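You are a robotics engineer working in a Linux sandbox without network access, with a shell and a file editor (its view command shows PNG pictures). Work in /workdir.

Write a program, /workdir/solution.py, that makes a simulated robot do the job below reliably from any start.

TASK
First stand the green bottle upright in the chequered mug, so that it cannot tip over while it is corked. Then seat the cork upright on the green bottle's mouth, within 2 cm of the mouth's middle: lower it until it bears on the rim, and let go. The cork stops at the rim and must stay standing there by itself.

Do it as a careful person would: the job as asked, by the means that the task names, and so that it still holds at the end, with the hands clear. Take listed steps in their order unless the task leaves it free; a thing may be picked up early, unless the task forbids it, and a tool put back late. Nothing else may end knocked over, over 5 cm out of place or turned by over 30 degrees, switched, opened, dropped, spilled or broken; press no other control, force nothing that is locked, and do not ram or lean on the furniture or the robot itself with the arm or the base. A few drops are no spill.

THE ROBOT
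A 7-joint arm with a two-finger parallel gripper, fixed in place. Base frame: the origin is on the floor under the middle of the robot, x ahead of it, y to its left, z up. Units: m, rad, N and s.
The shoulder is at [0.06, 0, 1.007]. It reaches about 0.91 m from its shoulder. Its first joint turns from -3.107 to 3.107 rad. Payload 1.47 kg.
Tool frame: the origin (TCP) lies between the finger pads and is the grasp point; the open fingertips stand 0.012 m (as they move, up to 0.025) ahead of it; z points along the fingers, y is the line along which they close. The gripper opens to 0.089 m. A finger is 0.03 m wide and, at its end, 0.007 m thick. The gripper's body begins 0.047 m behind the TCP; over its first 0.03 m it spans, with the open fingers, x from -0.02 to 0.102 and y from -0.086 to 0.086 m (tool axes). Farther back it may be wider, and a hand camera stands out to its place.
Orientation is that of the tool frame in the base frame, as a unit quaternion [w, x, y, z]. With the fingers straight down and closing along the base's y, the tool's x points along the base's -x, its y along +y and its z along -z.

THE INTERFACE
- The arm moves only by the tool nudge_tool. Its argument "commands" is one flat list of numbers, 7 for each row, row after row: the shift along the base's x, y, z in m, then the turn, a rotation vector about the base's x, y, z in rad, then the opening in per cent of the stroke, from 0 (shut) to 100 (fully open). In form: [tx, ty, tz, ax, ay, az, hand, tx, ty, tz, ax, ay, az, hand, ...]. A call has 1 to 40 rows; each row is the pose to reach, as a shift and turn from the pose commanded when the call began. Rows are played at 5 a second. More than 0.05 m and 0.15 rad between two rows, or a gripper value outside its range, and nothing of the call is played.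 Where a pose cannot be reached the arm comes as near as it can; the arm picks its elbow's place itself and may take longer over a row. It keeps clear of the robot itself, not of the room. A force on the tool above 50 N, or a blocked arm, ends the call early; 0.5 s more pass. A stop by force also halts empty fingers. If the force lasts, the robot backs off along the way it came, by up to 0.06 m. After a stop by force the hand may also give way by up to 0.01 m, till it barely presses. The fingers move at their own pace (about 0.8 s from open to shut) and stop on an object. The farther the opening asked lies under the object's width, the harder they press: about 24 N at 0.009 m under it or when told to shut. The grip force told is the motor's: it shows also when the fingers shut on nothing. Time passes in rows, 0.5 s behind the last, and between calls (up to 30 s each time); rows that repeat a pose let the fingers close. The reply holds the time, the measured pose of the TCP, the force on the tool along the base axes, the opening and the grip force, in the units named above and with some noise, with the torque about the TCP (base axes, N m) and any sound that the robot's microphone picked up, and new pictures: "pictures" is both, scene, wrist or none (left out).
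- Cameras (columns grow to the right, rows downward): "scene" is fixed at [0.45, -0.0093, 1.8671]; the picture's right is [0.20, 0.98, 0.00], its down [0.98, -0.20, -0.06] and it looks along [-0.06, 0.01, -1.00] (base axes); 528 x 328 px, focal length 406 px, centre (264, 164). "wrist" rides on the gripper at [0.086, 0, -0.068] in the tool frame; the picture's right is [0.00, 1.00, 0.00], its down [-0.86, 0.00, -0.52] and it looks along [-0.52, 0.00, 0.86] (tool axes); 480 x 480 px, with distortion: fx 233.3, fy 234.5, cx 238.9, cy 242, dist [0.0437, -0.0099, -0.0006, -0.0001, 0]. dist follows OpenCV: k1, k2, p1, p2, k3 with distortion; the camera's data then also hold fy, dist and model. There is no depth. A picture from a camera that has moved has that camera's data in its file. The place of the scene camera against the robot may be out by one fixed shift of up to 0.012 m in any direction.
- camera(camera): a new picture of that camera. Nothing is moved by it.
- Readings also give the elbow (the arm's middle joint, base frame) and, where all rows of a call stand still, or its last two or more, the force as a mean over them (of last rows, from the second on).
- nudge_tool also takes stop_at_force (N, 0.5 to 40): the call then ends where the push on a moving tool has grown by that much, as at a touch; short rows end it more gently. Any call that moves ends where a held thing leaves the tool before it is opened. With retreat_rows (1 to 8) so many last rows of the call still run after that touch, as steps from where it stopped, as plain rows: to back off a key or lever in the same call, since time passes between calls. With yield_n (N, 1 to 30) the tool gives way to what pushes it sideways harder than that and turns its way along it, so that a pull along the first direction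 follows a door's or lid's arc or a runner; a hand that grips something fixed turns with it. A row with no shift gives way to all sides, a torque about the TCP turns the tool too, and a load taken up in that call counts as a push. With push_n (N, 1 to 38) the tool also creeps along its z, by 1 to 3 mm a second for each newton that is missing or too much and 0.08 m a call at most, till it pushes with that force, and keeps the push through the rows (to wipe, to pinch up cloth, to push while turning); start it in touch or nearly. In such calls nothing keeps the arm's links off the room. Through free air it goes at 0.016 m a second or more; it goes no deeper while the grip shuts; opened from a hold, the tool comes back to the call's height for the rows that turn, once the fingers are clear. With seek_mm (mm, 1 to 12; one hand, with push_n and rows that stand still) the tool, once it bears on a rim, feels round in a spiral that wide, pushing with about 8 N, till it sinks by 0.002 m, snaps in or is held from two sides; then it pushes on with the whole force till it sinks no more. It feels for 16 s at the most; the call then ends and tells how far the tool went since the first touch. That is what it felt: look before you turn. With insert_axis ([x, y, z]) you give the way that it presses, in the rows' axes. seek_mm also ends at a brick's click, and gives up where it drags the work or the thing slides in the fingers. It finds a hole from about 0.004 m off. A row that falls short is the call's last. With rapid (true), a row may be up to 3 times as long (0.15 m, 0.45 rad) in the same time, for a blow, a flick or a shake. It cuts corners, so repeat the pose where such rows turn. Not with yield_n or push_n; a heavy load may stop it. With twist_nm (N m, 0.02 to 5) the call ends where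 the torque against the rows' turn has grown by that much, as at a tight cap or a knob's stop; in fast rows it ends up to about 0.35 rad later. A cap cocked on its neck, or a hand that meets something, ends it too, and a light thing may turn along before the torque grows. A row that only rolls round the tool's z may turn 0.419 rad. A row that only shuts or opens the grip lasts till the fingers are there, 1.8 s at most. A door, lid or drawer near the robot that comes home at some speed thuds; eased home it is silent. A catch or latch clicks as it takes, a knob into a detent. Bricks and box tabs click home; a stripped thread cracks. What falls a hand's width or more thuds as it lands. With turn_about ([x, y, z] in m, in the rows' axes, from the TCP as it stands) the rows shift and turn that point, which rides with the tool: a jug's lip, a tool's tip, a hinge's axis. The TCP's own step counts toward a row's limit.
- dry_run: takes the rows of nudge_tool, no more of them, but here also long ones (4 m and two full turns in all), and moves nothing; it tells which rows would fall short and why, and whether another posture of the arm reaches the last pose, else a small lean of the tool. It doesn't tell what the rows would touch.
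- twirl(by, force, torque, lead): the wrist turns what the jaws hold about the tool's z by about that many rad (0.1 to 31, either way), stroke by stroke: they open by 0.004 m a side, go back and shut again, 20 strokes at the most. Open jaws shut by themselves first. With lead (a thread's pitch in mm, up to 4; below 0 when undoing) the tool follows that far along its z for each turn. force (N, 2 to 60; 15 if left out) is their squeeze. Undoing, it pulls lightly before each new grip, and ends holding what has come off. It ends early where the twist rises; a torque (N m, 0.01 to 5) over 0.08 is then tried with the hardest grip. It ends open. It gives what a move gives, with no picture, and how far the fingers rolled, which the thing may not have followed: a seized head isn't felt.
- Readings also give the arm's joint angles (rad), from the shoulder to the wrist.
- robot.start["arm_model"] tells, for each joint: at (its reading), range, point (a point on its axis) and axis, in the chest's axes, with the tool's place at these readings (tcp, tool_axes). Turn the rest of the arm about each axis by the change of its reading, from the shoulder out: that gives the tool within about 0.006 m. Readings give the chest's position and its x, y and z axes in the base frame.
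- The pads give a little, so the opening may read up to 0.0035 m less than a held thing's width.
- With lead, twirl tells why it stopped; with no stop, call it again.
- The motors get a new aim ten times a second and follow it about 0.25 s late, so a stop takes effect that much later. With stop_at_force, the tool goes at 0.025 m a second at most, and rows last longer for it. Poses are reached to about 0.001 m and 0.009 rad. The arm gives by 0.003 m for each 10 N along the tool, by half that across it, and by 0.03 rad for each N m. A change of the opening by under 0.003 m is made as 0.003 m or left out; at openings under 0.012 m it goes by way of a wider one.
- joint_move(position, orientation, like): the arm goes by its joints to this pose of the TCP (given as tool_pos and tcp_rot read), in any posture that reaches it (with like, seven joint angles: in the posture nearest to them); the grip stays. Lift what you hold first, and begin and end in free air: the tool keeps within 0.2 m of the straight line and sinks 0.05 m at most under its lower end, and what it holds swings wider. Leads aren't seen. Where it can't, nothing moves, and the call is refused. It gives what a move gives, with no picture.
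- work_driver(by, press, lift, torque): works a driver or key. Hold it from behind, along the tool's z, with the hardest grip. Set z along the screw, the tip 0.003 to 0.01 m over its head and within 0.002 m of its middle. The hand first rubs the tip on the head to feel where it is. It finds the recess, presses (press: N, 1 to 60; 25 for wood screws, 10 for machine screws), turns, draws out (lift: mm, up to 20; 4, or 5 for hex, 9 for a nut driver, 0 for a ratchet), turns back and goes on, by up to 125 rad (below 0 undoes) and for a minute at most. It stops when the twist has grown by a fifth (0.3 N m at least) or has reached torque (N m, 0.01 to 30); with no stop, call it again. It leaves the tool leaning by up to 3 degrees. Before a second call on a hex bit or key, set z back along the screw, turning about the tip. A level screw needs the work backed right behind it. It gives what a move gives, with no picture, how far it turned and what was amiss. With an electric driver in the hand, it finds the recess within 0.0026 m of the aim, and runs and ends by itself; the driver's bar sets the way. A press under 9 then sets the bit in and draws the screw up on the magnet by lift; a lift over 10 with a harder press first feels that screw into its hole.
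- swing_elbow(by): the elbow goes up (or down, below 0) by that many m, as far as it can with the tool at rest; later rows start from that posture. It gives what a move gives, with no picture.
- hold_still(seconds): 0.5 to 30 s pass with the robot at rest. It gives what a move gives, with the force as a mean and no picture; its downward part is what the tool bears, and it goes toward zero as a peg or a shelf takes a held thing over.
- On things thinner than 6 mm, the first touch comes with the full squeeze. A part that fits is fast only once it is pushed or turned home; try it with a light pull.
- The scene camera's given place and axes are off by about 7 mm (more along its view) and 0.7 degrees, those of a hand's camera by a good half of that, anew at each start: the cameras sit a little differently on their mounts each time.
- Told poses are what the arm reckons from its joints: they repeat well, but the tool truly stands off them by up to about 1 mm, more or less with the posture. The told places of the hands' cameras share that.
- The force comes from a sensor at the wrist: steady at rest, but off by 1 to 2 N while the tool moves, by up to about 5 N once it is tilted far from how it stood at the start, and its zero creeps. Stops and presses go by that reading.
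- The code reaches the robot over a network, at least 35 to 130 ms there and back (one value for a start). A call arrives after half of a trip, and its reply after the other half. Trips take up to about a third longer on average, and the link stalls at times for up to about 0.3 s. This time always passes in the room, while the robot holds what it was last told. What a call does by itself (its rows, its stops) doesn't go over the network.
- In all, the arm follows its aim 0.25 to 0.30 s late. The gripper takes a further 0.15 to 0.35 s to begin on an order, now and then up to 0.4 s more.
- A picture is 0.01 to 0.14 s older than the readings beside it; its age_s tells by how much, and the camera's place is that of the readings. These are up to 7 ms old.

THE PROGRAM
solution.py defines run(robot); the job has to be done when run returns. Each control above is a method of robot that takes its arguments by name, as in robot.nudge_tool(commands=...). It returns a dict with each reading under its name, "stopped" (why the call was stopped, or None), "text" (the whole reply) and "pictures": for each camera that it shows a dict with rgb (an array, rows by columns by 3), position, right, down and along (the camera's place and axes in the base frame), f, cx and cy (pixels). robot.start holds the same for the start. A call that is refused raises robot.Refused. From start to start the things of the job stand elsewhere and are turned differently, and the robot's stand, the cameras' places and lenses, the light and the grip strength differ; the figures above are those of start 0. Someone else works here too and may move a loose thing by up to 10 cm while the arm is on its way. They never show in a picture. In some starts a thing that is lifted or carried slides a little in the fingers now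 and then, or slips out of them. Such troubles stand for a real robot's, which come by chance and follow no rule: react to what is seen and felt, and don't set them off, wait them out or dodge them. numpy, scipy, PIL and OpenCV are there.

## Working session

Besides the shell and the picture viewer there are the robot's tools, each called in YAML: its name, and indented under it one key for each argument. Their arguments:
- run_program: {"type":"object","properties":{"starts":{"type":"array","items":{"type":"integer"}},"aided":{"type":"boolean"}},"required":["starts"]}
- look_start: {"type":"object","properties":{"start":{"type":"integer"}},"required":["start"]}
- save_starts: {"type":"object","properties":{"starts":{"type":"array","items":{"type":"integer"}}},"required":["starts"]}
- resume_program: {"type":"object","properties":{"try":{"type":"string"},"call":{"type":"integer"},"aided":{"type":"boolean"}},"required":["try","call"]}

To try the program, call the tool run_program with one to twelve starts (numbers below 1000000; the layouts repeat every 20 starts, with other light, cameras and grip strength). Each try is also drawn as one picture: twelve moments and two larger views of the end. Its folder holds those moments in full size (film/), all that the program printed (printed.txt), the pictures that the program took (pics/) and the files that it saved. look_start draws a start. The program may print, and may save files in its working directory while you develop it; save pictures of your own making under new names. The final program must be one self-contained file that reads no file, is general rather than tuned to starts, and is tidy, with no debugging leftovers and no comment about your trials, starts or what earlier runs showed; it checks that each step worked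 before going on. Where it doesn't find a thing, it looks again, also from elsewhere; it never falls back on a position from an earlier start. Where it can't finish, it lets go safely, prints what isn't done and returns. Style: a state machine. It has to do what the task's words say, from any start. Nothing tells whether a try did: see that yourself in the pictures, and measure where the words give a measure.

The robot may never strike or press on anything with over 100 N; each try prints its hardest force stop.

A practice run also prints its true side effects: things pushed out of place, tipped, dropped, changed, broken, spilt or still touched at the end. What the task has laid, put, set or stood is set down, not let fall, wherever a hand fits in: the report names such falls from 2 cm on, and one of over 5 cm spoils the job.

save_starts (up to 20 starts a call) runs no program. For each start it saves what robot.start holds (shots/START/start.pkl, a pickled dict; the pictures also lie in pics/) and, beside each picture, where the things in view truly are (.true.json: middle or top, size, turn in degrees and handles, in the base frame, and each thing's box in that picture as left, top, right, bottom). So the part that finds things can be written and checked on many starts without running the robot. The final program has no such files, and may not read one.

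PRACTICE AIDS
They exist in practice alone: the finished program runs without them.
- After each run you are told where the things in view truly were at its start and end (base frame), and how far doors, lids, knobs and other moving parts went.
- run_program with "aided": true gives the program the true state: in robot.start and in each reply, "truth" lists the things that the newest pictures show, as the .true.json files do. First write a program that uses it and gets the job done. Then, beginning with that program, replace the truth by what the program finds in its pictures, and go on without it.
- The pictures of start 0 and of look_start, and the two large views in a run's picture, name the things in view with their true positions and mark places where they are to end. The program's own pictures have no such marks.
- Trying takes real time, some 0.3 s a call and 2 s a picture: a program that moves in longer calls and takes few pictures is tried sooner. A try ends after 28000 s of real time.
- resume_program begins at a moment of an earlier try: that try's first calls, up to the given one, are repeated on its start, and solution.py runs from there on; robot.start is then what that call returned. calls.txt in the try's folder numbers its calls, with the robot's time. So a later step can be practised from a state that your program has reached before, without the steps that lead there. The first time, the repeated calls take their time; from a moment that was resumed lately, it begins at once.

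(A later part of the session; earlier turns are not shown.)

```bash
cd /workdir/dev; ls; cat build.sh; wc -l p*.py; cat p1_vision.py
```

```text
ba.py
bak
build.sh
cands.pkl
core.py
core_old.py
corkfeat.pkl
corkset.pkl
dirset.pkl
joint.py
joint2.py
kin.py
m0.png
m1.png
m2.png
m3.png
m4.png
mont.py
mounts.pkl
mounts2.pkl
mounts3.pkl
o1.txt
o2.txt
ov.py
p1_vision.py
p2_old.py
p2_search.py
p3_arm.py
p4_job.py
probe.py
reach.py
rows.pkl
setup_bottle.py
setup_cork.py
setup_moved.py
sheet.png
sheet.py
slides.py
summ.py
t1.py
t10.py
t11.py
t12.py
t13.py
t14.py
t15.py
t16.py
t17.py
t18.py
t19.py
t2.py
t20.py
t21.py
t22.py
t23.py
t24.py
t25.py
t26.py
t3.py
t4.py
t5.py
t6.py
t7.py
t8.py
t9.py
tail.py
vis.py
z.png
cd /workdir/dev; cat p1_vision.py p2_search.py p3_arm.py p4_job.py > core.py
case "$1" in dev) cat core.py tail.py $2 > ../solution.py;; final) cp core.py ../solution.py;; esac
  336 p1_vision.py
  116 p2_old.py
  133 p2_search.py
  180 p3_arm.py
  540 p4_job.py
  108 probe.py
 1413 total
"""Stand the green bottle in the chequered mug, then seat the cork on its mouth.

Things are found by laying their outlines on the edges in the pictures. The job is a state
machine (class Job): every state checks its own result and names the state that follows.
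"""
from collections import Counter
from contextlib import suppress
from dataclasses import dataclass
from functools import cached_property

import cv2
import numpy as np
from scipy.spatial.transform import Rotation

UP = np.array([0.0, 0.0, 1.0])
SHOULDER = np.array([0.06, 0.0, 1.007])
TABLE_Z = 0.75
MUG_FLOOR = 0.008       # the inside floor of the mug, over the table
PAD_HALF = 0.015        # half the width of a finger
FINGERTIP = 0.024       # how far nearly shut fingers reach beyond the TCP
OPEN_WIDTH = 0.0887
IN_SIGHT = 0.07         # the share of a thing's outline that must show for it to be judged
CLEAR = 0.6             # the share of what shows that must lie on edges for it to count as seen


# ---------------------------------------------------------------- geometry

def unit(v):
    return v / np.maximum(np.linalg.norm(v, axis=-1, keepdims=True), 1e-12)


def level(angle):
    """The horizontal unit vector with this heading."""
    return np.stack([np.cos(angle), np.sin(angle), np.zeros_like(angle)], axis=-1)


def heading_of(v):
    return float(np.arctan2(v[1], v[0]))


def apart(a, b):
    """Horizontal distance."""
    return np.linalg.norm((a - b)[..., :2], axis=-1)


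class Shape:
    """A solid of revolution, given as (radius, height) pairs in mm from its foot up."""

    def __init__(self, name, profile, spacing, creases=False, bore=None):
        self.name = name
        self.radii, self.heights = np.array(profile, float).T / 1000
        self.radius, self.height = self.radii.max(), self.heights[-1]
        self.spacing = spacing      # between the points of its outline
        self.creases = creases      # the edges of its end faces show against its side
        self.bore = bore            # inner radius of an open top

    def radius_at(self, height):
        return np.interp(height, self.heights, self.radii)


BOTTLE_PROFILE = [(29.2, 0), (29.2, 120.5), (13.4, 170), (11.4, 214), (13.1, 216), (13.1, 225)]
BOTTLE = Shape("green bottle", BOTTLE_PROFILE, 0.004)
OTHER_BOTTLE = Shape("other bottle", BOTTLE_PROFILE, 0.004)
MUG = Shape("chequered mug", [(41, 0), (43.3, 101)], 0.005, bore=0.0387)
CORK = Shape("cork", [(11.8, 0), (9.8, 30)], 0.002, creases=True)


@dataclass
class Thing:
    """A shape at a place: the middle of its foot, and its axis from foot to top."""
    shape: Shape
    foot: np.ndarray
    axis: np.ndarray
    score: float = 0.0      # the share of its outline that lies on edges

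    def at(self, height):
        return self.foot + height * self.axis

    @property
    def top(self):
        return self.at(self.shape.height)

    @property
    def middle(self):
        return self.at(self.shape.height / 2)

    @property
    def lies(self):
        return abs(self.axis[2]) < 0.7

    @property
    def highest(self):
        """The height of its highest point."""
        return max(self.foot[2], self.top[2]) + (self.shape.radius if self.lies else 0.0)

    def moved(self, turn, shift, pivot=0.0):
        return Thing(self.shape, pivot + turn @ (self.foot - pivot) + shift, turn @ self.axis,
                     self.score)

    def offset(self, other):
        return max(np.linalg.norm(self.foot - other.foot), np.linalg.norm(self.top - other.top))

    def covers(self, eye, points, grow=0.0, behind=False):
        """Which sight lines from the eye cut the solid before the points (or also behind them)."""
        rays = points - eye
        reach = np.linalg.norm(rays, axis=-1, keepdims=True)
        rays = rays / reach
        span = np.hypot(self.shape.height / 2, self.shape.radius) + abs(grow)
        depth = (rays @ (self.middle - eye))[:, None] + np.linspace(-span, span, 90)
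        inner = eye - self.foot + depth[..., None] * rays[:, None]
        height = inner @ self.axis
        radius = np.linalg.norm(inner - height[..., None] * self.axis, axis=-1)
        cut = ((radius < self.shape.radius_at(height) + grow)
               & (height > -grow) & (height < self.shape.height + grow))
        return (cut & (behind | (depth < reach))).any(axis=1)

    def outline(self, eye):
        """Points and tangents of the edges that show from the eye."""
        shape = self.shape
        eye_height = (eye - self.foot) @ self.axis
        radial = eye - self.at(eye_height)
        near = unit(radial)
        side = np.cross(self.axis, near)

        def outward(angle):
            return np.multiply.outer(np.cos(angle), near) + np.multiply.outer(np.sin(angle), side)

        def circle(radius, height):
            out = outward(np.arange(0, 2 * np.pi, 0.75 * shape.spacing / radius))
            return self.at(height) + radius * out, np.cross(self.axis, out), out

        parts = []
        for r0, r1, h0, h1 in zip(shape.radii, shape.radii[1:], shape.heights, shape.heights[1:]):
            slope = (r1 - r0) / (h1 - h0)
            graze = (r0 + slope * (eye_height - h0)) / max(np.linalg.norm(radial), 1e-6)
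            if abs(graze) < 1:
                rise = np.arange(shape.spacing / 2, h1 - h0, shape.spacing)[:, None]
                for out in outward(np.arccos(graze) * np.array([1, -1])):
                    way = self.axis + slope * out
                    parts.append((self.at(h0) + r0 * out + rise * way, unit(way) + 0 * rise))
        parts += [circle(shape.radii[end], shape.heights[end])[:2] for end in (0, -1)]
        points, tangents = (np.vstack(part) for part in zip(*parts))
        shown = ~self.covers(eye, points, grow=-0.0004, behind=not shape.creases)
        points, tangents = points[shown], tangents[shown]
        if shape.bore:
            ring, along, out = circle(shape.bore, shape.height)
            facing = ((eye - ring) * out).sum(axis=1) > 0
            return np.vstack([points, ring[facing]]), np.vstack([tangents, along[facing]])
        return points, tangents


@dataclass
class Hand:
    """The tool's place, its axes (as columns) and its opening."""
    position: np.ndarray
    axes: np.ndarray
    width: float

    def to_tool(self, thing):
        return thing.moved(self.axes.T, -self.axes.T @ self.position)

    def to_base(self, thing):
        return thing.moved(self.axes, self.position)

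    def covers(self, eye, points):
        """Which points show on or close beside the fingers or the gripper's body."""
        eye = (eye - self.position) @ self.axes
        rays = (points - self.position) @ self.axes - eye
        tip = 0.013 + 0.013 * np.sqrt(max(0.0, 1 - self.width / OPEN_WIDTH))
        hidden = np.zeros(points.shape[:-1], bool)
        for x in np.linspace(-PAD_HALF, PAD_HALF, 5):
            cross = eye + rays * ((x - eye[0]) / np.minimum(rays[..., :1], -1e-9))
            beside, ahead = np.abs(cross[..., 1]) - self.width / 2, cross[..., 2]
            hidden |= (beside > -0.0015) & (beside < 0.011) & (ahead < tip)
        return hidden | (ahead < -0.04) | ((beside > 0) & (ahead < tip - 0.036))

    def finger_edges(self):
        """Points and tangents of the wide open fingers' outline, as the hand camera sees it."""
        lines = [((15, 7.1, 8), (15, 7.1, -4)), ((15, 8.1, -10), (15, 8.1, -24)),
                 ((15, 3, 10), (15, 6.5, 10)), ((11, 0, 10.9), (-11, 0, 10.9)),
                 ((-15, 0, 6), (-15, 0, -22))]
        points, tangents = [], []
        for line in np.array(lines) / 1000 + [0, OPEN_WIDTH / 2, 0]:
            for start, end in (line, line * [1, -1, 1]):
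                points.append(np.linspace(start, end, 8))
                tangents.append(np.tile(unit(end - start), (8, 1)))
        return self.position + np.vstack(points) @ self.axes.T, np.vstack(tangents) @ self.axes.T


# ---------------------------------------------------------------- pictures

class View:
    """A picture of the hand camera; mount is that camera's error (shift, turn) in its own axes."""

    def __init__(self, picture, hand, mount):
        axes = np.column_stack([picture["right"], picture["down"], picture["along"]])
        axes = Rotation.from_matrix(axes).as_matrix()
        self.eye = np.asarray(picture["position"], float) + axes @ mount[:3]
        self.axes = axes @ Rotation.from_rotvec(mount[3:]).as_matrix()
        self.focal = np.array([picture["f"], picture["fy"]])
        self.centre = np.array([picture["cx"], picture["cy"]]) - 0.5
        self.distortion = picture["dist"]
        self.hand = hand
        self.screens = []       # what the hand holds
        self.colour = cv2.GaussianBlur(np.log(picture["rgb"].astype(np.float32) + 25), (0, 0), 0.7)

    def project(self, points):
        local = (points - self.eye) @ self.axes
        x, y = (np.clip(local[..., k] / np.maximum(local[..., 2], 1e-3), -1.6, 1.6) for k in (0, 1))
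        k1, k2, p1, p2, k3 = self.distortion
        rr = x * x + y * y
        gain = 1 + rr * (k1 + rr * (k2 + rr * k3))
        bent = [x * gain + 2 * p1 * x * y + p2 * (rr + 2 * x * x),
                y * gain + 2 * p2 * x * y + p1 * (rr + 2 * y * y)]
        return np.stack(bent, axis=-1) * self.focal + self.centre

    def shows(self, points, screens=()):
        """Which points lie in the picture and are hidden neither by the hand nor by the screens."""
        pixels = self.project(points)
        shown = ((pixels > 3) & (pixels < np.array(self.colour.shape[1::-1]) - 4)).all(axis=-1)
        shown &= ~self.hand.covers(self.eye, points)
        for screen in (*self.screens, *screens):
            shown &= ~screen.covers(self.eye, points, grow=0.002)
        return shown

    def edges(self, thing, screens=()):
        """Points and tangents of the thing's outline in sight, and their share of the whole."""
        points, tangents = thing.outline(self.eye)
        shown = self.shows(points, screens)
        return points[shown], tangents[shown], shown.sum() / max(len(shown), 1)

    def sample(self, image, pixels):
        return cv2.remap(image, pixels.astype(np.float32), None, cv2.INTER_LINEAR,
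                         borderMode=cv2.BORDER_REPLICATE)

    def read(self, image, points):
        """The image's values where the points show."""
        return self.sample(image, self.project(points)[None])[0]

    def trace(self, points, tangents):
        """Where the points of a curve show, and the picture's directions along and across it."""
        pixels = self.project(points)
        along = unit(self.project(points + 1e-4 * tangents) - pixels)
        return pixels, along, along[:, ::-1] * [1, -1]

    def contrast(self, points, tangents, steps):
        """How strong an edge runs beside each point of a curve, at half-pixel steps across it."""
        pixels, along, across = self.trace(points, tangents)
        line = pixels[:, None] + steps[:, None] * across[:, None]
        colour = [self.sample(self.colour, line + k * along[:, None]) for k in (-1.5, 0, 1.5)]
        return 2 * np.linalg.norm(np.gradient(np.mean(colour, axis=0), axis=1), axis=-1)

    @cached_property
    def grain(self):
        """Each pixel's edge direction as a vector at twice its angle, shorter where it is faint."""
        dx, dy = (cv2.Sobel(self.colour, -1, k, 1 - k) / 8 for k in (1, 0))
        tensor = np.dstack([term.sum(axis=-1) for term in
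                            (dx * dx - dy * dy, 2 * dx * dy, dx * dx + dy * dy)])
        tensor = cv2.GaussianBlur(tensor, (0, 0), 0.8)
        return tensor[..., :2] / (tensor[..., 2:] + 0.015 ** 2)

    @cached_property
    def chequering(self):
        """High where white and orange alternate closely."""
        warmth = self.colour[..., 0] - self.colour[..., 2]
        ripple = np.abs(warmth - cv2.GaussianBlur(warmth, (0, 0), 4))
        return cv2.GaussianBlur(np.minimum(ripple, 0.2), (0, 0), 2)


def align(curves, pivot, freedom):
    """The small rigid motion that lays curves best on the edges in their pictures.

    curves: (view, points, tangents) each. freedom: one row (shift, turn about the pivot) for each
    way to move, as long as the motion expected. Gives the motion and the share of points on edges.
    """
    steps = np.arange(-24, 24.1, 0.5)
    slopes, strengths = [], []
    for view, points, tangents in curves:
        pixels, _, across = view.trace(points, tangents)
        moves = freedom[:, None, :3] + np.cross(freedom[:, None, 3:], points - pivot)
        slopes.append(((view.project(points + 0.01 * moves) - pixels) * across).sum(-1).T * 100)
        strengths.append(view.contrast(points, tangents, steps))
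    slope, strength = np.vstack(slopes), np.vstack(strengths)
    merit = strength / (strength + 0.06)
    rows = np.arange(len(slope))

    def pick(table, offsets):
        columns = np.rint((offsets - steps[0]) * 2).astype(int)
        return table[rows, np.clip(columns, 0, len(steps) - 1)]

    def worth(tries):
        return pick(merit, tries @ slope.T).sum(axis=1) - 0.5 * (tries ** 2).sum(axis=1)

    tries = np.random.default_rng(0).normal(size=(600 * len(freedom), len(freedom)))
    tries[0] = 0
    tries = tries[np.argsort(-worth(tries))[:12]]
    for blur in (2.0, 1.5, 1.0, 1.0, 1.0):
        offsets = tries @ slope.T
        pull = strength ** 3 * np.exp(-0.5 * ((steps - offsets[..., None]) / blur) ** 2) + 1e-30
        edges = (pull * steps).sum(axis=-1) / pull.sum(axis=-1)
        weight = 2 * pick(merit, edges) ** 2 / (1 + ((edges - offsets) / blur) ** 2)
        normal = np.einsum("tn,ni,nj->tij", weight, slope, slope) + np.eye(len(freedom))
        tries = np.linalg.solve(normal, ((weight * edges) @ slope)[..., None])[..., 0]
    best = tries[np.argmax(worth(tries))]
    offsets = slope @ best
    on = np.max([pick(strength, offsets + k) for k in (-1, -0.5, 0, 0.5, 1)], axis=0)
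    off = np.min([pick(strength, offsets + k) for k in (-3.5, 3.5)], axis=0)
    return best @ freedom, float(np.mean((on > 0.03) & (on > 2 * off)))


def measure_mount(picture, hand):
    """The hand camera's mounting error, from where the open fingers show, and how well they fit."""
    mount, spread = np.zeros(6), np.array([0.004, 0.004, 0.006, 0.005, 0.005, 0.005])
    for share in (1.0, 0.4, 0.2):
        view = View(picture, hand, mount)
        axes = np.kron(np.eye(2), view.axes)
        motion, score = align([(view, *hand.finger_edges())], view.eye, (axes * spread * share).T)
        mount = mount - motion @ axes
    return mount, score


def fit(views, thing, freedom, screens=(), pivot=None):
    """The thing, moved within its freedom to where the views show it; score 0 if they don't."""
    pivot = thing.middle if pivot is None else pivot
    for share in (1.0, 0.3):
        curves = []
        for view in views:
            points, tangents, share_shown = view.edges(thing, screens)
            if share_shown >= IN_SIGHT:
                curves.append((view, points, tangents))
        if not curves:
            return Thing(thing.shape, thing.foot, thing.axis)
        motion, score = align(curves, pivot, freedom * share)
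        thing = thing.moved(Rotation.from_rotvec(motion[3:]).as_matrix(), motion[:3], pivot)
        thing.score = score
    return thing
```

```bash
cd /workdir/dev; cat p2_search.py; cat p3_arm.py
```

```text
# ---------------------------------------------------------------- finding things

TILE = 0.06
TABLE_FRONT = 0.3       # nothing nearer to the robot than this is on the table
ALIKE = 0.25            # the least likeness of a thing that counts as seen


def resting(shape, place, axis):
    """The shape at rest on the table: on an end or on its side, whichever the axis is nearer to."""
    if abs(axis[2]) > 0.7:
        axis, height = np.sign(axis[2]) * UP, shape.height / 2
    else:
        taper = (shape.radii[0] - shape.radii[1]) / shape.heights[1]
        axis = unit(level(heading_of(axis)) - taper * UP)
        height = shape.radii[0] - taper * shape.height / 2
    middle = np.array([place[0], place[1], TABLE_Z + height])
    return Thing(shape, middle - axis * shape.height / 2, axis)


def square(half, step):
    """A level grid of points about the origin."""
    ticks = np.arange(-half, half + 1e-9, step)
    return np.array([(x, y, 0.0) for x in ticks for y in ticks])


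def likeness(views, thing, screens, shifts=np.zeros((1, 3))):
    """For each shift of the thing, how well the grain of the views runs along its outline.

    The cork, which any two stripes would resemble, is judged by the worse of its two directions.
    """
    total, weights = np.zeros(len(shifts)), 1.0
    for view in views:
        points, tangents, _ = view.edges(thing, screens)
        if not len(points):
            continue
        pixels, directions, _ = view.trace(points, tangents)
        x, y = directions.T
        wanted = np.column_stack([y * y - x * x, -2 * x * y])
        slopes = (view.project(points + 1e-3 * np.eye(3)[:, None]) - pixels) * 1e3
        grain = view.sample(view.grain, pixels + np.tensordot(shifts, slopes, 1))
        along = wanted @ wanted.mean(axis=0) > 0
        groups = np.column_stack([along, ~along] if thing.shape is CORK else [along | ~along])
        agreement = (grain * wanted).sum(axis=-1) @ groups / np.maximum(groups.sum(axis=0), 1)
        length = thing.shape.spacing * view.focal[0] / np.linalg.norm(points - view.eye, axis=1)
        weight = min(length.sum() / 90, 2.0) ** 2
        total += weight * agreement.min(axis=1)
        weights += weight
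    return total / weights


def has_colour(view, shape, spots):
    """Which of the spots show in the colours of this kind of thing."""
    if shape is MUG:
        return view.read(view.chequering, spots) > 0.03
    red, green, blue = view.read(view.colour, spots).T
    if shape is CORK:
        return (red > green) & (red < green + 0.6) & (green > blue + 0.1) & (green > 4.2)
    return (green > np.maximum(red, blue)) == (shape is BOTTLE)


def coloured_right(views, thing, screens):
    """Whether most of what shows of the thing's middle has the colours of its kind."""
    votes = []
    for view in views:
        spots = thing.at(thing.shape.height * np.tile([0.42, 0.55, 0.68], 3)[:, None])
        if thing.shape is MUG:
            facing = heading_of(view.eye - thing.foot)
            spots += MUG.radius * level(facing + np.linspace(-0.7, 0.7, 9))
        votes.extend(has_colour(view, thing.shape, spots)[view.shows(spots, screens)])
    return len(votes) > 0 and np.mean(votes) > 0.6


def scan(views, shape, axes, centre, radius):
    """The shape with each of the axes, at its best place in each tile about the centre."""
    shifts = square(TILE / 2, 0.003)
    tiles = square(TILE * np.ceil(radius / TILE), TILE) + centre
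    for tile in tiles[(apart(tiles, centre) < radius + TILE / 2) & (tiles[:, 0] > TABLE_FRONT)]:
        spots = resting(shape, tile, axes[0]).middle + shifts[::5]
        seeing = [view for view in views if view.shows(spots).any()]
        if not any(shape is MUG or has_colour(view, shape, spots).any() for view in seeing):
            continue
        for axis in axes:
            guess = resting(shape, tile, axis)
            scores = likeness(seeing, guess, (), shifts)
            guess.score = scores.max()
            yield guess.moved(np.eye(3), shifts[scores.argmax()])


def search(views, shape, centre, radius, screens, fallen):
    """Guesses for the shape on the table about the centre, best first. Unless fallen, it stands."""
    guesses = list(scan(views, shape, [UP], centre, radius))
    if fallen:
        turns = np.linspace(0, 2 * np.pi, int(shape.height / 0.0022), endpoint=False)
        guesses += scan(views, shape, level(turns), centre, radius)
    guesses = sorted(guesses, key=lambda guess: -guess.score)[:60]
    return [guess for guess in guesses if coloured_right(views, guess, screens)][:8]


def settle(views, guess, screens):
    """The guess, slid level into the place where the views show it."""
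    spin = 0.004 / guess.shape.height if guess.lies else 0.0
    freedom = np.diag([0.0035, 0.0035, 0, 0, 0, spin])
    return fit(views, guess, freedom[freedom.any(axis=1)], screens)


def best_of(views, guesses, screens):
    """The guess that suits the views best once it is settled, or None if none does."""
    best, least = None, ALIKE
    for guess in guesses:
        thing = settle(views, guess, screens)
        alike = likeness(views, thing, screens)[0]
        if thing.score > CLEAR and alike > least:
            if thing.shape is not CORK or coloured_right(views, thing, screens):
                best, least = thing, alike
    return best


def right_way_round(views, thing, screens):
    """The thing on the table or its reverse: the one whose tapered sides lie better on edges."""
    def snugness(thing):
        shares = [0.0]
        for view in views:
            points, tangents, _ = view.edges(thing, screens)
            sides = np.abs(tangents @ thing.axis) > 0.9
            if sides.any():
                strength = view.contrast(points[sides], tangents[sides], np.linspace(-3, 3, 13))
                shares.extend(strength[:, 6] / (strength.max(axis=1) + 0.02))
        return np.mean(shares)

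    reverse = settle(views, resting(thing.shape, thing.middle, -thing.axis), screens)
    return max(thing, reverse, key=snugness) if reverse.score > CLEAR else thing


# ---------------------------------------------------------------- the arm

SWING = np.radians(28)      # the hand's usual heading off straight out: clear of the wrist's stop
WRIST_BACK = 0.247          # from the TCP to the middle of the wrist
ARM_SPAN = 0.649            # from the shoulder to the wrist, with the arm stretched
# Balls (x, y, z, radius; tool frame) that wrap the open fingers, the hand and its camera.
HAND_BALLS = np.array([(0, 0.05, -0.005, 0.022), (0, -0.05, -0.005, 0.022),
                       (0, 0.055, -0.07, 0.033), (0, -0.055, -0.07, 0.033), (0, 0, -0.085, 0.04),
                       (0.08, 0.025, -0.072, 0.034), (0.08, -0.025, -0.072, 0.034),
                       (0, 0, -0.15, 0.055)])


class Slipped(Exception):
    """The held thing has left the fingers."""


class Blocked(Exception):
    """A move has not got to its end."""


def bearing(place):
    """The direction from the shoulder to the place."""
    return heading_of(place - SHOULDER)


def within(place, radius):
    """The place, drawn in toward the shoulder until it lies within the radius."""
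    return place - level(bearing(place)) * max(0.0, apart(place, SHOULDER) - radius)


@dataclass
class Pose:
    """A pose of the tool whose fingers close horizontally. They lean by tilt from straight down
    toward the heading; the camera sits behind them and looks toward the heading."""
    position: np.ndarray
    heading: float
    tilt: float

    @classmethod
    def swung(cls, position, tilt, swing=SWING):
        return cls(position, bearing(position) + swing, tilt)

    @property
    def axes(self):
        y = level(self.heading + np.pi / 2)
        z = np.sin(self.tilt) * level(self.heading) - np.cos(self.tilt) * UP
        return np.column_stack([np.cross(y, z), y, z])

    @property
    def swing(self):
        return self.heading - bearing(self.position)

    @property
    def wrist(self):
        return self.position - WRIST_BACK * self.axes[:, 2]

    @property
    def balls(self):
        """The middles and radii of balls that wrap the hand and the near end of the forearm."""
        hand = self.position + HAND_BALLS[:, :3] @ self.axes.T
        forearm = self.wrist + np.outer([0, 0.08, 0.16], unit(SHOULDER + 0.3 * UP - self.wrist))
        return np.vstack([hand, forearm]), np.append(HAND_BALLS[:, 3], [0.06] * 3)

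    @property
    def sag(self):
        """How far the hand reaches below the TCP."""
        middles, radii = self.balls
        return self.position[2] - (middles[:, 2] - radii).min()

    def raised(self, z):
        """The pose at this height, drawn in toward the shoulder as far as the arm then needs."""
        wrist = self.wrist + (z - self.position[2]) * UP
        radius = np.sqrt((ARM_SPAN - 0.025) ** 2 - (wrist[2] - SHOULDER[2]) ** 2)
        return self.shifted(within(wrist, radius) - self.wrist)

    def shifted(self, shift):
        return Pose(self.position + shift, self.heading, self.tilt)

    def toward(self, goal, share):
        return Pose(self.position + share * (goal.position - self.position),
                    self.heading + share * (goal.heading - self.heading),
                    self.tilt + share * (goal.tilt - self.tilt))

    def turn_to(self, goal):
        return abs(goal.heading - self.heading) + abs(goal.tilt - self.tilt)

    def room(self, thing):
        """The gap between the hand and the thing."""
        middles, radii = self.balls
        height = np.clip((middles - thing.foot) @ thing.axis, 0, thing.shape.height)
        outer = middles - thing.at(height[:, None])
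        along = outer @ thing.axis
        across = np.linalg.norm(outer - along[:, None] * thing.axis, axis=1)
        across = np.maximum(across - thing.shape.radius_at(height), 0)
        return (np.hypot(across, along) - radii).min()


class Arm:
    """The robot's moves, each of them checked."""

    def __init__(self, robot):
        self.robot = robot
        self.reading = robot.start
        self.opening = 100.0
        self.loaded = False

    @property
    def hand(self):
        axes = Rotation.from_quat(np.roll(self.reading["tcp_rot"], -1)).as_matrix()
        return Hand(np.array(self.reading["tool_pos"]), axes, self.reading["gripper_width"])

    @property
    def pose(self):
        hand = self.hand
        heading = heading_of(hand.axes[:, 1]) - np.pi / 2
        tilt = np.arctan2(hand.axes[:, 2] @ level(heading), -hand.axes[2, 2])
        by_joints = bearing(hand.position) + np.pi - self.reading["joint angles"][-1]
        turns = round((by_joints - heading) / (2 * np.pi))
        return Pose(hand.position, heading + 2 * np.pi * turns, tilt)

    def picture(self):
        return self.robot.camera(camera="wrist")["pictures"]["wrist"]

    def unfold(self, pose):
        """Go by the joints to the pose, with the elbow up."""
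        quaternion = np.roll(Rotation.from_matrix(pose.axes).as_quat(), 1)
        self.reading = self.robot.joint_move(
            position=pose.position.tolist(), orientation=quaternion.tolist(),
            like=[bearing(pose.position), -0.3, 0.0, 1.8, 0.0, 1.7, np.pi - pose.swing])

    def split(self, route, step, turn):
        """The route as poses that lie at most a step and a turn apart."""
        poses = []
        for last, goal in zip([self.pose, *route], route):
            length = np.linalg.norm(goal.position - last.position)
            count = int(np.ceil(max(length / step, last.turn_to(goal) / turn, 1)))
            poses += [last.toward(goal, (k + 1) / count) for k in range(count)]
        return poses

    def rows(self, poses):
        """The poses as the commands of one call."""
        hand = self.hand
        return [float(value) for pose in poses for value in
                (*(pose.position - hand.position),
                 *Rotation.from_matrix(pose.axes @ hand.axes.T).as_rotvec(), self.opening)]

    def reaches(self, route):
        reply = self.robot.dry_run(commands=self.rows(self.split(route, 0.15, 0.4)))
        return "would fall short" not in reply["text"]

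    def play(self, poses, **options):
        self.reading = self.robot.nudge_tool(commands=self.rows(poses), **options)
        if self.loaded and self.hand.width < 0.008:
            raise Slipped

    def move(self, *route, step=0.03):
        """Go through free air along the route."""
        poses = self.split(route, step, 0.1)
        for first in range(0, len(poses), 25):
            part = poses[first:first + 25]
            self.play(part + part[-1:])
            short = np.linalg.norm(self.hand.position - part[-1].position)
            if self.reading["stopped"] or short > 0.015:
                raise Blocked

    def feel(self, goal, force, step=0.005):
        """Go slowly toward the goal; tells whether a touch ended the move."""
        poses = self.split([goal], step, 0.05)
        for first in range(0, len(poses), 40):
            self.play(poses[first:first + 40], stop_at_force=force)
            if self.reading["stopped"]:
                return True
        return False

    def set_fingers(self, width):
        self.opening = float(np.clip(100 * width / OPEN_WIDTH, 0, 100))
        self.loaded = False
        self.reading = self.robot.nudge_tool(commands=[0, 0, 0, 0, 0, 0, self.opening] * 3)
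```

```bash
cd /workdir/dev; cat p4_job.py
```

```text
# ---------------------------------------------------------------- grasps

@dataclass
class Handling:
    """How a kind of piece is gripped and set down."""
    grip: float             # the TCP's height over the foot of the standing piece
    tilts: tuple            # of the hand in degrees, the most convenient first
    lying_grip: float       # the same for a piece that lies on its side
    lying_ways: tuple       # tilts, each with the hand's heading counted from the piece's axis
    widths: tuple           # between which the fingers shut on it
    play: float             # how far it may turn in the fingers from one look to the next
    aim: float              # how well it must be in line with its seat before it is lowered
    seated: float           # how far from the middle of its seat it may stand


HANDLING = {
    BOTTLE: Handling(grip=0.2, tilts=(22, 35, 50, 62),
                     lying_grip=0.105, lying_ways=((-25, 0), (-40, 0), (-12, 0)),
                     widths=(0.019, 0.064), play=0.004, aim=0.004, seated=0.012),
    CORK: Handling(grip=0.035, tilts=(20, 30, 5),
                   lying_grip=0.021, lying_ways=((-20, 0), (-35, 0), (-5, 0), (10, 0), (-50, 0),
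                                                 (-35, 180), (-50, 180)),
                   widths=(0.015, 0.028), play=0.04, aim=0.0025, seated=0.007),
}
SWINGS = np.radians((28, 60, 90, 332, 300, 270, 135, 225, 180))


def grasp_of(thing, tilt, swing):
    """The tool's pose for gripping the thing.

    For a lying thing the swing counts from its axis; at 0, tilting the hand will stand it up. An
    overturned thing is taken with the pads' front edge, so that it can be laid on its side.
    """
    handling = HANDLING[thing.shape]
    if not thing.lies:
        height = min(thing.foot[2], thing.top[2]) + handling.grip
        pose = Pose.swung(np.array([*thing.middle[:2], height]), tilt, swing)
        return pose if thing.axis[2] > 0 else pose.shifted(-0.01 * level(pose.heading))
    heading = heading_of(thing.axis) + swing
    spot = thing.middle + (handling.lying_grip - thing.shape.height / 2) * level(heading)
    swing = np.clip((heading - bearing(spot)) % (2 * np.pi), 0.2, 2 * np.pi - 0.2)
    pose = Pose.swung(spot, tilt, swing)
    lowest = spot[2] - FINGERTIP * np.cos(tilt) - PAD_HALF * abs(np.sin(tilt))
    return pose.shifted(-pose.axes[:, 2] * max(0.004, TABLE_Z + 0.003 - lowest) / np.cos(tilt))


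def can_stand(held):
    """Whether the held thing (tool frame) can be stood up without pointing the fingers up."""
    return held.axis[2] < 0.4


def holding(held, spot, swing):
    """The pose that holds the thing's foot at the spot: upright if it can, else on its side."""
    tilt = np.arctan2(-held.axis[0], -held.axis[2])
    if not can_stand(held):
        tilt = tilt % -(2 * np.pi) + np.pi / 2
    pose = Pose.swung(spot, tilt, swing)
    return pose.shifted(-pose.axes @ held.foot)


def fit_in_hand(view, held, screens):
    """The held thing (tool frame) as the view shows it: it may have slid in the fingers."""
    hand, play = view.hand, HANDLING[held.shape].play
    thing = hand.to_base(held)
    across = hand.axes[:, 1]
    beside = np.cross(thing.axis, across)
    freedom = np.zeros((5, 6))
    freedom[:3, :3] = 0.003 * thing.axis, 0.0015 * beside, 0.001 * across
    freedom[3:, 3:] = play * across, min(play, 0.015) * beside
    best, least = thing, -1.0
    for slide in np.arange(0, 0.04, 0.007):
        guess = fit([view], thing.moved(np.eye(3), -slide * UP), freedom, screens, hand.position)
        alike = likeness([view], guess, screens)[0]
        if guess.score > CLEAR and alike > least:
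            best, least = guess, alike + 0.05
    return hand.to_tool(best)


# ---------------------------------------------------------------- the job

HEADROOM = 0.025
ROOMY = 0.04            # a gap round the hand that also takes in the mug's handle
LOOKOUT_Z = 1.15
LOOKOUTS = [Pose.swung(SHOULDER + radius * level(np.radians(angle)), 0.0).raised(LOOKOUT_Z)
            for radius, angle in ((0.4, 20), (0.4, -12), (0.4, -45), (0.48, -25), (0.48, 5),
                                  (0.48, 35), (0.35, 55), (0.3, 0))]
EASY_REACH = 0.55       # from the shoulder: within it a piece can be gripped in any way
WIDE_TURN = 1.3
MAX_VISITS = 30


class Job:
    """The state machine. Each state is a method that returns the next state.

    unfold -> survey, then for the bottle and after it for the cork:
    approach -> close_in -> grip -> carry -> aim -> lower -> release -> check.
    A thing that is not where it was leads to find, one that slips out to after_slip.
    """

    def __init__(self, robot):
        self.arm = Arm(robot)
        self.mounts = []        # measurements of the hand camera's mounting error
        self.things = {}        # what stands about, by shape
        self.last_seen = {}     # where to begin looking for a thing that is missing
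        self.dismissed = []     # places where the piece seemed to be but could not be taken
        self.piece = BOTTLE     # the shape to be placed next
        self.fallen = False     # whether the piece may have fallen over
        self.choice = None      # the tilt and swing that it is gripped with
        self.grasp = None
        self.held = None        # the piece in the tool's frame, while it is gripped
        self.stopover = None    # a spot where it must be set down and gripped anew, if any
        self.misses = 0         # how often it was lowered in vain in this grip
        self.swing = SWING      # of the hand while it sets the piece down
        self.trouble = None

    def run(self):
        state, visits = self.unfold, Counter()
        while state:
            visits[state, self.piece] += 1
            if visits[state, self.piece] > MAX_VISITS:
                state = self.fail(f"the step '{state.__name__}' keeps failing")
            try:
                state = state()
            except Slipped:
                state = self.after_slip
            except (Blocked, self.arm.robot.Refused):
                state = self.after_block

    def fail(self, trouble):
        self.trouble = trouble
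        return self.give_up

    # ------------------------------------------------------------ seeing

    def others(self, *shapes):
        return [thing for shape, thing in self.things.items() if shape not in shapes]

    def note(self, shape, thing):
        """Remember where the shape is, or that it is missing; tells whether it is there."""
        if thing:
            self.things[shape] = thing
            self.last_seen.setdefault(shape, thing.middle)
        else:
            self.things.pop(shape, None)
        return thing is not None

    def snap(self):
        """A picture with the hand's pose; the first ones with open fingers calibrate the camera."""
        picture, hand = self.arm.picture(), self.arm.hand
        if len(self.mounts) < 5 and hand.width > OPEN_WIDTH - 0.001:
            mount, score = measure_mount(picture, hand)
            if score > 0.8:
                self.mounts.append(mount)
        return picture, hand

    def view_of(self, picture, hand):
        return View(picture, hand, np.median(self.mounts or [np.zeros(6)], axis=0))

    def look(self):
        """A new view. It also tells how the held piece sits in the fingers by now."""
        view = self.view_of(*self.snap())
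        if self.held:
            self.held = fit_in_hand(view, self.held, self.others())
            view.screens = [view.hand.to_base(self.held)]
        return view

    def confirm(self, views, shape, guesses):
        """Whether the views bear out one of the guesses for the shape."""
        thing = best_of(views, guesses, self.others(shape))
        if thing and shape is CORK and self.fallen and thing.foot[2] < TABLE_Z + 0.05:
            thing = right_way_round(views, thing, self.others(shape))
        return self.note(shape, thing)

    def guesses(self, views, shape, centre=SHOULDER, radius=0.95):
        """Where on the table about the centre the views seem to show the shape."""
        fallen = self.fallen and shape is self.piece
        return self.sifted(search(views, shape, centre, radius, self.others(shape), fallen))

    def sifted(self, guesses):
        """The guesses, without those at places that have been dismissed."""
        return [guess for guess in guesses
                if all(apart(guess.middle, place) > 0.02 for place in self.dismissed)]

    def track(self, view, shape):
        """Whether the view shows the thing, where it was or moved a little."""
        thing = self.things[shape]
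        elsewhere = [guess for guess in self.guesses([view], shape, thing.middle, 0.13)
                     if guess.offset(thing) > 0.012]
        return self.confirm([view], shape, [thing] + elsewhere)

    def seat(self):
        """Where the piece's foot is to go: the floor of the mug, or the bottle's mouth."""
        if self.stopover is not None:
            return self.stopover
        return self.things[MUG].at(MUG_FLOOR) if self.piece is BOTTLE else self.things[BOTTLE].top

    def track_seat(self, view):
        """Whether the seat is there, as far as the view can tell; its place is updated."""
        if self.stopover is not None:
            return True
        mug = self.things[MUG]
        if view.edges(mug, self.others(MUG))[2] > 0.2 and not self.track(view, MUG):
            return False
        if self.piece is CORK and not self.confirm([view], BOTTLE, [self.bottle_in_mug()]):
            return self.note(MUG, None)
        return True

    def bottle_in_mug(self):
        """Where the bottle is expected once it stands in the mug."""
        floor, bottle = self.things[MUG].at(MUG_FLOOR), self.things.get(BOTTLE)
        if bottle and apart(bottle.foot, floor) < HANDLING[BOTTLE].seated:
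            floor[:2] = bottle.foot[:2]
        return Thing(BOTTLE, floor, UP)

    # ------------------------------------------------------------ planning

    def route(self, goal):
        """The way to the goal: up, across over everything that stands about, and down."""
        here = self.arm.pose
        if apart(here.position, goal.position) < 0.02 and here.turn_to(goal) < 0.15:
            return [goal]
        tallest = max([TABLE_Z + BOTTLE.height] + [thing.highest for thing in self.others()])
        z = tallest + max(here.sag, goal.sag)
        if self.held:
            line = np.linspace(here.position, goal.position, 30)
            below = [thing.highest for thing in self.others()
                     if apart(line, thing.top).min() < 0.13]
            z = max(z, max([TABLE_Z + 0.05] + below) + np.linalg.norm(self.held.foot))
        z += HEADROOM
        return [end.raised(z) for end in (here, goal) if end.position[2] < z - 0.005] + [goal]

    def face(self, goal):
        """Make a wide turn of the empty hand beforehand, high up and by the joints."""
        here = self.arm.pose
        if not self.held and abs(goal.heading - here.heading) > WIDE_TURN:
            self.arm.move(here.raised(LOOKOUT_Z))
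            self.arm.unfold(Pose(within(goal.position, 0.42), goal.heading, 0.0).raised(LOOKOUT_Z))

    def can_go(self, way):
        """Whether the arm can travel to the way's first pose and go on through the others."""
        if any(np.linalg.norm(pose.wrist - SHOULDER) > ARM_SPAN for pose in way):
            return False
        self.face(way[0])
        return self.arm.reaches(self.route(way[0]) + way[1:])

    def travel(self, goal):
        self.face(goal)
        self.arm.move(*self.route(goal))

    def choose(self, ways):
        """Of the ways (lists of poses, by key) the key of a roomy one that is in reach, or None."""
        def room(way):
            poses = self.arm.split(self.route(way[0]) + way[1:], 0.04, 1.0)[-12:]
            gaps = [pose.room(thing) for pose in poses for thing in self.others(self.piece)]
            return round(min(gaps + [ROOMY]), 2)

        rooms = {key: room(way) for key, way in ways.items()}
        keys = sorted((key for key in ways if rooms[key] > 0), key=lambda key: -rooms[key])
        return next((key for key in keys if self.can_go(ways[key])), None)

    def standoff(self, grasp):
        """The pose a little back along the fingers, and over all that is near the grasp."""
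        near = [thing.highest for thing in self.others() if grasp.room(thing) < ROOMY]
        rise = max(near + [TABLE_Z + CORK.height]) + grasp.sag + 0.02 - grasp.position[2]
        rise = max(rise, 0.045)
        back = np.clip(rise * np.tan(grasp.tilt), -0.07, 0.07)
        return grasp.shifted(rise * UP - back * level(grasp.heading))

    def over_seat(self, gap, swing=None):
        """The pose that holds the piece with its foot this far over its seat."""
        return holding(self.held, self.seat() + gap * UP, self.swing if swing is None else swing)

    def entry_gap(self):
        """How far over its seat the piece's foot is clear of it."""
        mug = self.things[MUG]
        depth = mug.top[2] - self.seat()[2] if apart(self.seat(), mug.foot) < MUG.bore else 0.0
        return 0.015 + max(depth, 0.0)

    def free_spot(self, place):
        """The free spot on the table, in easy reach, that is nearest to the place."""
        place = np.array([*place[:2], TABLE_Z])
        spots = [spot for spot in place + square(0.42, 0.03)
                 if spot[0] > TABLE_FRONT + 0.08 and apart(spot, SHOULDER) < EASY_REACH
                 and all(apart(spot, thing.middle) > 0.16 for thing in self.others())]
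        return min(spots, key=lambda spot: apart(spot, place), default=place)

    def lookouts(self, shape):
        """Poses to look for the shape from: about where it was seen last, then all around."""
        poses = list(LOOKOUTS)
        if shape in self.last_seen:
            place = within(self.last_seen[shape], 0.55)
            ahead, left = level(bearing(place) + np.array([0, np.pi / 2]))
            poses[:0] = [Pose.swung(place - back * ahead + aside * left, 0.0).raised(1.1)
                         for back, aside in ((0.05, 0.15), (0.16, 0.0), (0.05, -0.15))]
        if self.held:
            z = TABLE_Z + BOTTLE.height + np.linalg.norm(self.held.foot) + HEADROOM
            here = self.arm.pose
            tilt = np.clip(here.tilt, 0.0, 0.6)
            poses = [Pose.swung(pose.position, tilt, here.swing).raised(max(z, LOOKOUT_Z))
                     for pose in poses]
        return poses

    # ------------------------------------------------------------ states

    def unfold(self):
        """Bring the arm into its working posture."""
        self.arm.unfold(LOOKOUTS[0])
        self.arm.set_fingers(OPEN_WIDTH)
        return self.survey

    def survey(self):
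        """Look over the table from three places and note what stands on it."""
        shots = [self.snap()]
        for pose in LOOKOUTS[1:3]:
            self.travel(pose)
            shots.append(self.snap())
        views = [self.view_of(*shot) for shot in shots]
        for shape in (MUG, BOTTLE, OTHER_BOTTLE, CORK):
            self.confirm(views, shape, self.guesses(views, shape))
        return self.resume

    def resume(self):
        """Go on with the piece, once it and its seat are known."""
        if self.missing():
            return self.find
        return self.carry if self.held else self.approach

    def missing(self):
        """The first shape that is needed next and whose place is not known, or None."""
        needed = [MUG] + [BOTTLE] * (self.piece is CORK) + [self.piece] * (not self.held)
        return next((shape for shape in needed if shape not in self.things), None)

    def find(self):
        """Look for what is missing from one place after another."""
        shape, views = self.missing(), []
        for pose in self.lookouts(shape):
            if self.can_go([pose]):
                self.travel(pose)
                views = views[-2:] + [self.look()]
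                if len(views) == 3 and self.spot(views, shape):
                    return self.resume
        if shape is self.piece and not self.fallen:
            self.fallen, self.dismissed = True, []
            return self.find
        return self.fail(f"the {shape.name} is nowhere to be found within reach")

    def spot(self, views, shape):
        """Whether the views show the shape on its seat, near its last place or anywhere else."""
        guesses = []
        if shape is BOTTLE:
            guesses.append(self.bottle_in_mug())
        if shape is CORK:
            guesses.append(Thing(CORK, self.things[BOTTLE].top, UP))
        if shape not in (MUG, self.piece):
            return self.confirm(views, shape, guesses)
        near = self.guesses(views, shape, self.last_seen.get(shape, SHOULDER), 0.25)
        return (self.confirm(views, shape, self.sifted(guesses) + near)
                or self.confirm(views, shape, self.guesses(views, shape)))

    def approach(self):
        """Bring the open hand before the piece and see whether it is still there."""
        thing, handling, ways = self.things[self.piece], HANDLING[self.piece], {}
        standing_ways = [(tilt, swing) for swing in SWINGS for tilt in np.radians(handling.tilts)]
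        for tilt, swing in np.radians(handling.lying_ways) if thing.lies else standing_ways:
            grasp = grasp_of(thing, tilt, swing)
            ways[tilt, swing] = [self.standoff(grasp), grasp, grasp.shifted(0.04 * UP)]
        self.choice = self.choose(ways)
        if self.choice:
            standoff, self.grasp, _ = ways[self.choice]
            self.travel(standoff)
            if self.track(self.look(), self.piece):
                return self.close_in if self.follow(thing) else self.approach
        self.dismissed.append(thing.middle)
        self.note(self.piece, None)
        return self.find

    def follow(self, before):
        """Suit the grasp to where the piece is seen now, unless that needs a new approach."""
        thing = self.things[self.piece]
        grasp = grasp_of(thing, *self.choice)
        if thing.offset(before) > 0.02 or grasp.turn_to(self.grasp) > 0.4:
            return False
        self.grasp = grasp
        return True

    def close_in(self):
        """Bring the fingers round the piece and see that it is between them."""
        thing, retreat = self.things[self.piece], self.standoff(self.grasp)
        touched = self.arm.feel(self.grasp, force=4)
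        if self.track(self.look(), self.piece) and not touched and self.follow(thing):
            return self.grip if self.things[self.piece].offset(thing) < 0.003 else self.close_in
        self.arm.move(retreat, step=0.015)
        return self.resume

    def grip(self):
        """Shut the fingers, lift the piece a little and see that it has come along.

        A piece held the wrong way round, or a bottle that lay or has slid, needs a second grip.
        """
        thing = self.things[self.piece]
        self.arm.set_fingers(0.0)
        narrowest, widest = HANDLING[self.piece].widths
        if not narrowest < self.arm.hand.width < widest:
            self.arm.set_fingers(OPEN_WIDTH)
            self.arm.move(self.standoff(self.grasp), step=0.015)
            return self.approach
        held = self.arm.hand.to_tool(thing)
        self.held = held = Thing(self.piece, held.foot * [1, 0, 1], unit(held.axis * [1, 0, 1]))
        self.note(self.piece, None)
        self.arm.loaded, self.dismissed, self.misses = True, [], 0
        self.arm.move(self.arm.pose.shifted(0.03 * UP), step=0.015)
        self.look()
        if not can_stand(self.held):
            self.stopover = resting(self.piece, self.free_spot(thing.middle), level(0.0)).foot
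        elif self.piece is BOTTLE and thing.lies:
            self.stopover = resting(self.piece, thing.middle, UP).foot
        elif self.piece is BOTTLE and self.held.offset(held) > 0.012:
            self.stopover = thing.foot
            return self.lower
        return self.carry

    def carry(self):
        """Take the piece to its seat; the bottle stops beside the mug, so as not to hide it."""
        gap = self.entry_gap() + HEADROOM
        swings = [swing for swing in SWINGS if abs(swing - self.arm.pose.swing) < 2.5]
        self.swing = self.choose({swing: [self.over_seat(gap, swing), self.over_seat(0.0, swing)]
                                  for swing in swings})
        if self.swing is None:
            return self.fail(f"the place for the {self.piece.name} is out of reach")
        over = self.over_seat(gap)
        if self.piece is BOTTLE and self.stopover is None:
            side = np.sign((self.arm.pose.position - over.position) @ over.axes[:, 1])
            over = over.shifted(0.09 * side * over.axes[:, 1] - 0.04 * level(over.heading))
        self.travel(over)
        return self.aim if self.track_seat(self.look()) else self.resume

    def aim(self):
        """Hold the piece just over its seat until a look shows the two in line."""
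        goal = self.over_seat(self.entry_gap())
        if apart(self.arm.pose.position, goal.position) > 0.01:
            self.arm.move(goal.shifted(HEADROOM * UP), goal, step=0.02)
        else:
            self.arm.move(goal, step=0.01)
        if not self.track_seat(self.look()):
            return self.resume
        return self.lower if apart(self.miss(), 0.0) < HANDLING[self.piece].aim else self.aim

    def miss(self):
        """Where the held piece's foot is, counted from its seat."""
        return self.arm.hand.to_base(self.held).foot - self.seat()

    def lower(self):
        """Lower the piece until it bears, and see that it does so on its seat."""
        start = self.arm.pose
        end = start.shifted(-self.miss())
        touched = self.miss()[2] > 0.03 and self.arm.feel(end.shifted(0.012 * UP), force=3)
        touched = touched or self.arm.feel(end.shifted(-0.008 * UP), force=2, step=0.002)
        if self.track_seat(self.look()) and touched:
            miss = self.miss()
            if abs(miss[2]) < 0.007 and apart(miss, 0.0) < HANDLING[self.piece].seated:
                return self.release
        self.arm.move(start.shifted(HEADROOM * UP), step=0.015)
        self.misses += 1
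        if self.piece is BOTTLE and self.misses > 1:
            self.stopover = self.free_spot(self.grasp.position)
        return self.resume

    def release(self):
        """Let go and draw the hand back along the fingers."""
        thing = self.arm.hand.to_base(self.held)
        self.let_go()
        if self.stopover is None:
            foot = np.array([*thing.foot[:2], self.seat()[2]])
            self.note(self.piece, Thing(self.piece, foot, UP))
            return self.check
        self.stopover = None
        self.note(self.piece, resting(self.piece, thing.middle, thing.axis))
        return self.approach

    def let_go(self):
        self.held = None
        self.arm.set_fingers(self.arm.hand.width + 0.035)
        self.arm.move(self.arm.pose.shifted(-0.065 * self.arm.hand.axes[:, 2]), step=0.015)
        self.arm.set_fingers(OPEN_WIDTH)

    def check(self):
        """See from two places that the piece stands upright on its seat by itself."""
        views = [self.look()]
        self.last_seen[self.piece] = self.seat()
        self.travel(self.lookouts(self.piece)[1])
        views.append(self.look())
        if not self.confirm(views, self.piece, [self.things[self.piece]]):
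            self.fallen = True
            return self.find
        if self.piece is BOTTLE and not self.track(views[-1], MUG):
            return self.find
        if apart(self.things[self.piece].foot, self.seat()) > HANDLING[self.piece].seated:
            return self.approach
        if self.piece is CORK:
            return self.finish
        self.piece, self.fallen = CORK, False
        return self.resume

    def finish(self):
        print("The green bottle stands in the mug and the cork stands on its mouth.")

    def after_slip(self):
        """The piece has fallen: get clear of it, and find out where it is."""
        if self.held:
            print(f"The {self.piece.name} has slipped out of the fingers.")
            self.last_seen[self.piece] = self.arm.hand.to_base(self.held).middle
        self.held, self.stopover, self.fallen, self.arm.loaded = None, None, True, False
        self.travel(self.lookouts(self.piece)[0])
        self.arm.set_fingers(OPEN_WIDTH)
        return self.resume

    def after_block(self):
        """A move was stopped or refused: rise and look again."""
        self.arm.feel(self.arm.pose.shifted(0.04 * UP), force=10)
        if not self.held:
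            self.arm.set_fingers(OPEN_WIDTH)
            self.note(self.piece, None)
        return self.resume

    def give_up(self):
        """Put back what is held, get clear, and tell what is left undone."""
        with suppress(Slipped, Blocked, self.arm.robot.Refused):
            if self.held:
                self.travel(self.grasp.shifted(0.03 * UP))
                self.arm.feel(self.grasp.shifted(-0.005 * UP), force=3)
                self.let_go()
            self.travel(LOOKOUTS[0])
        undone = "The green bottle is not in the mug and the" if self.piece is BOTTLE else "The"
        print(f"{undone} cork is not on the bottle: {self.trouble}.")


def run(robot):
    Job(robot).run()
```

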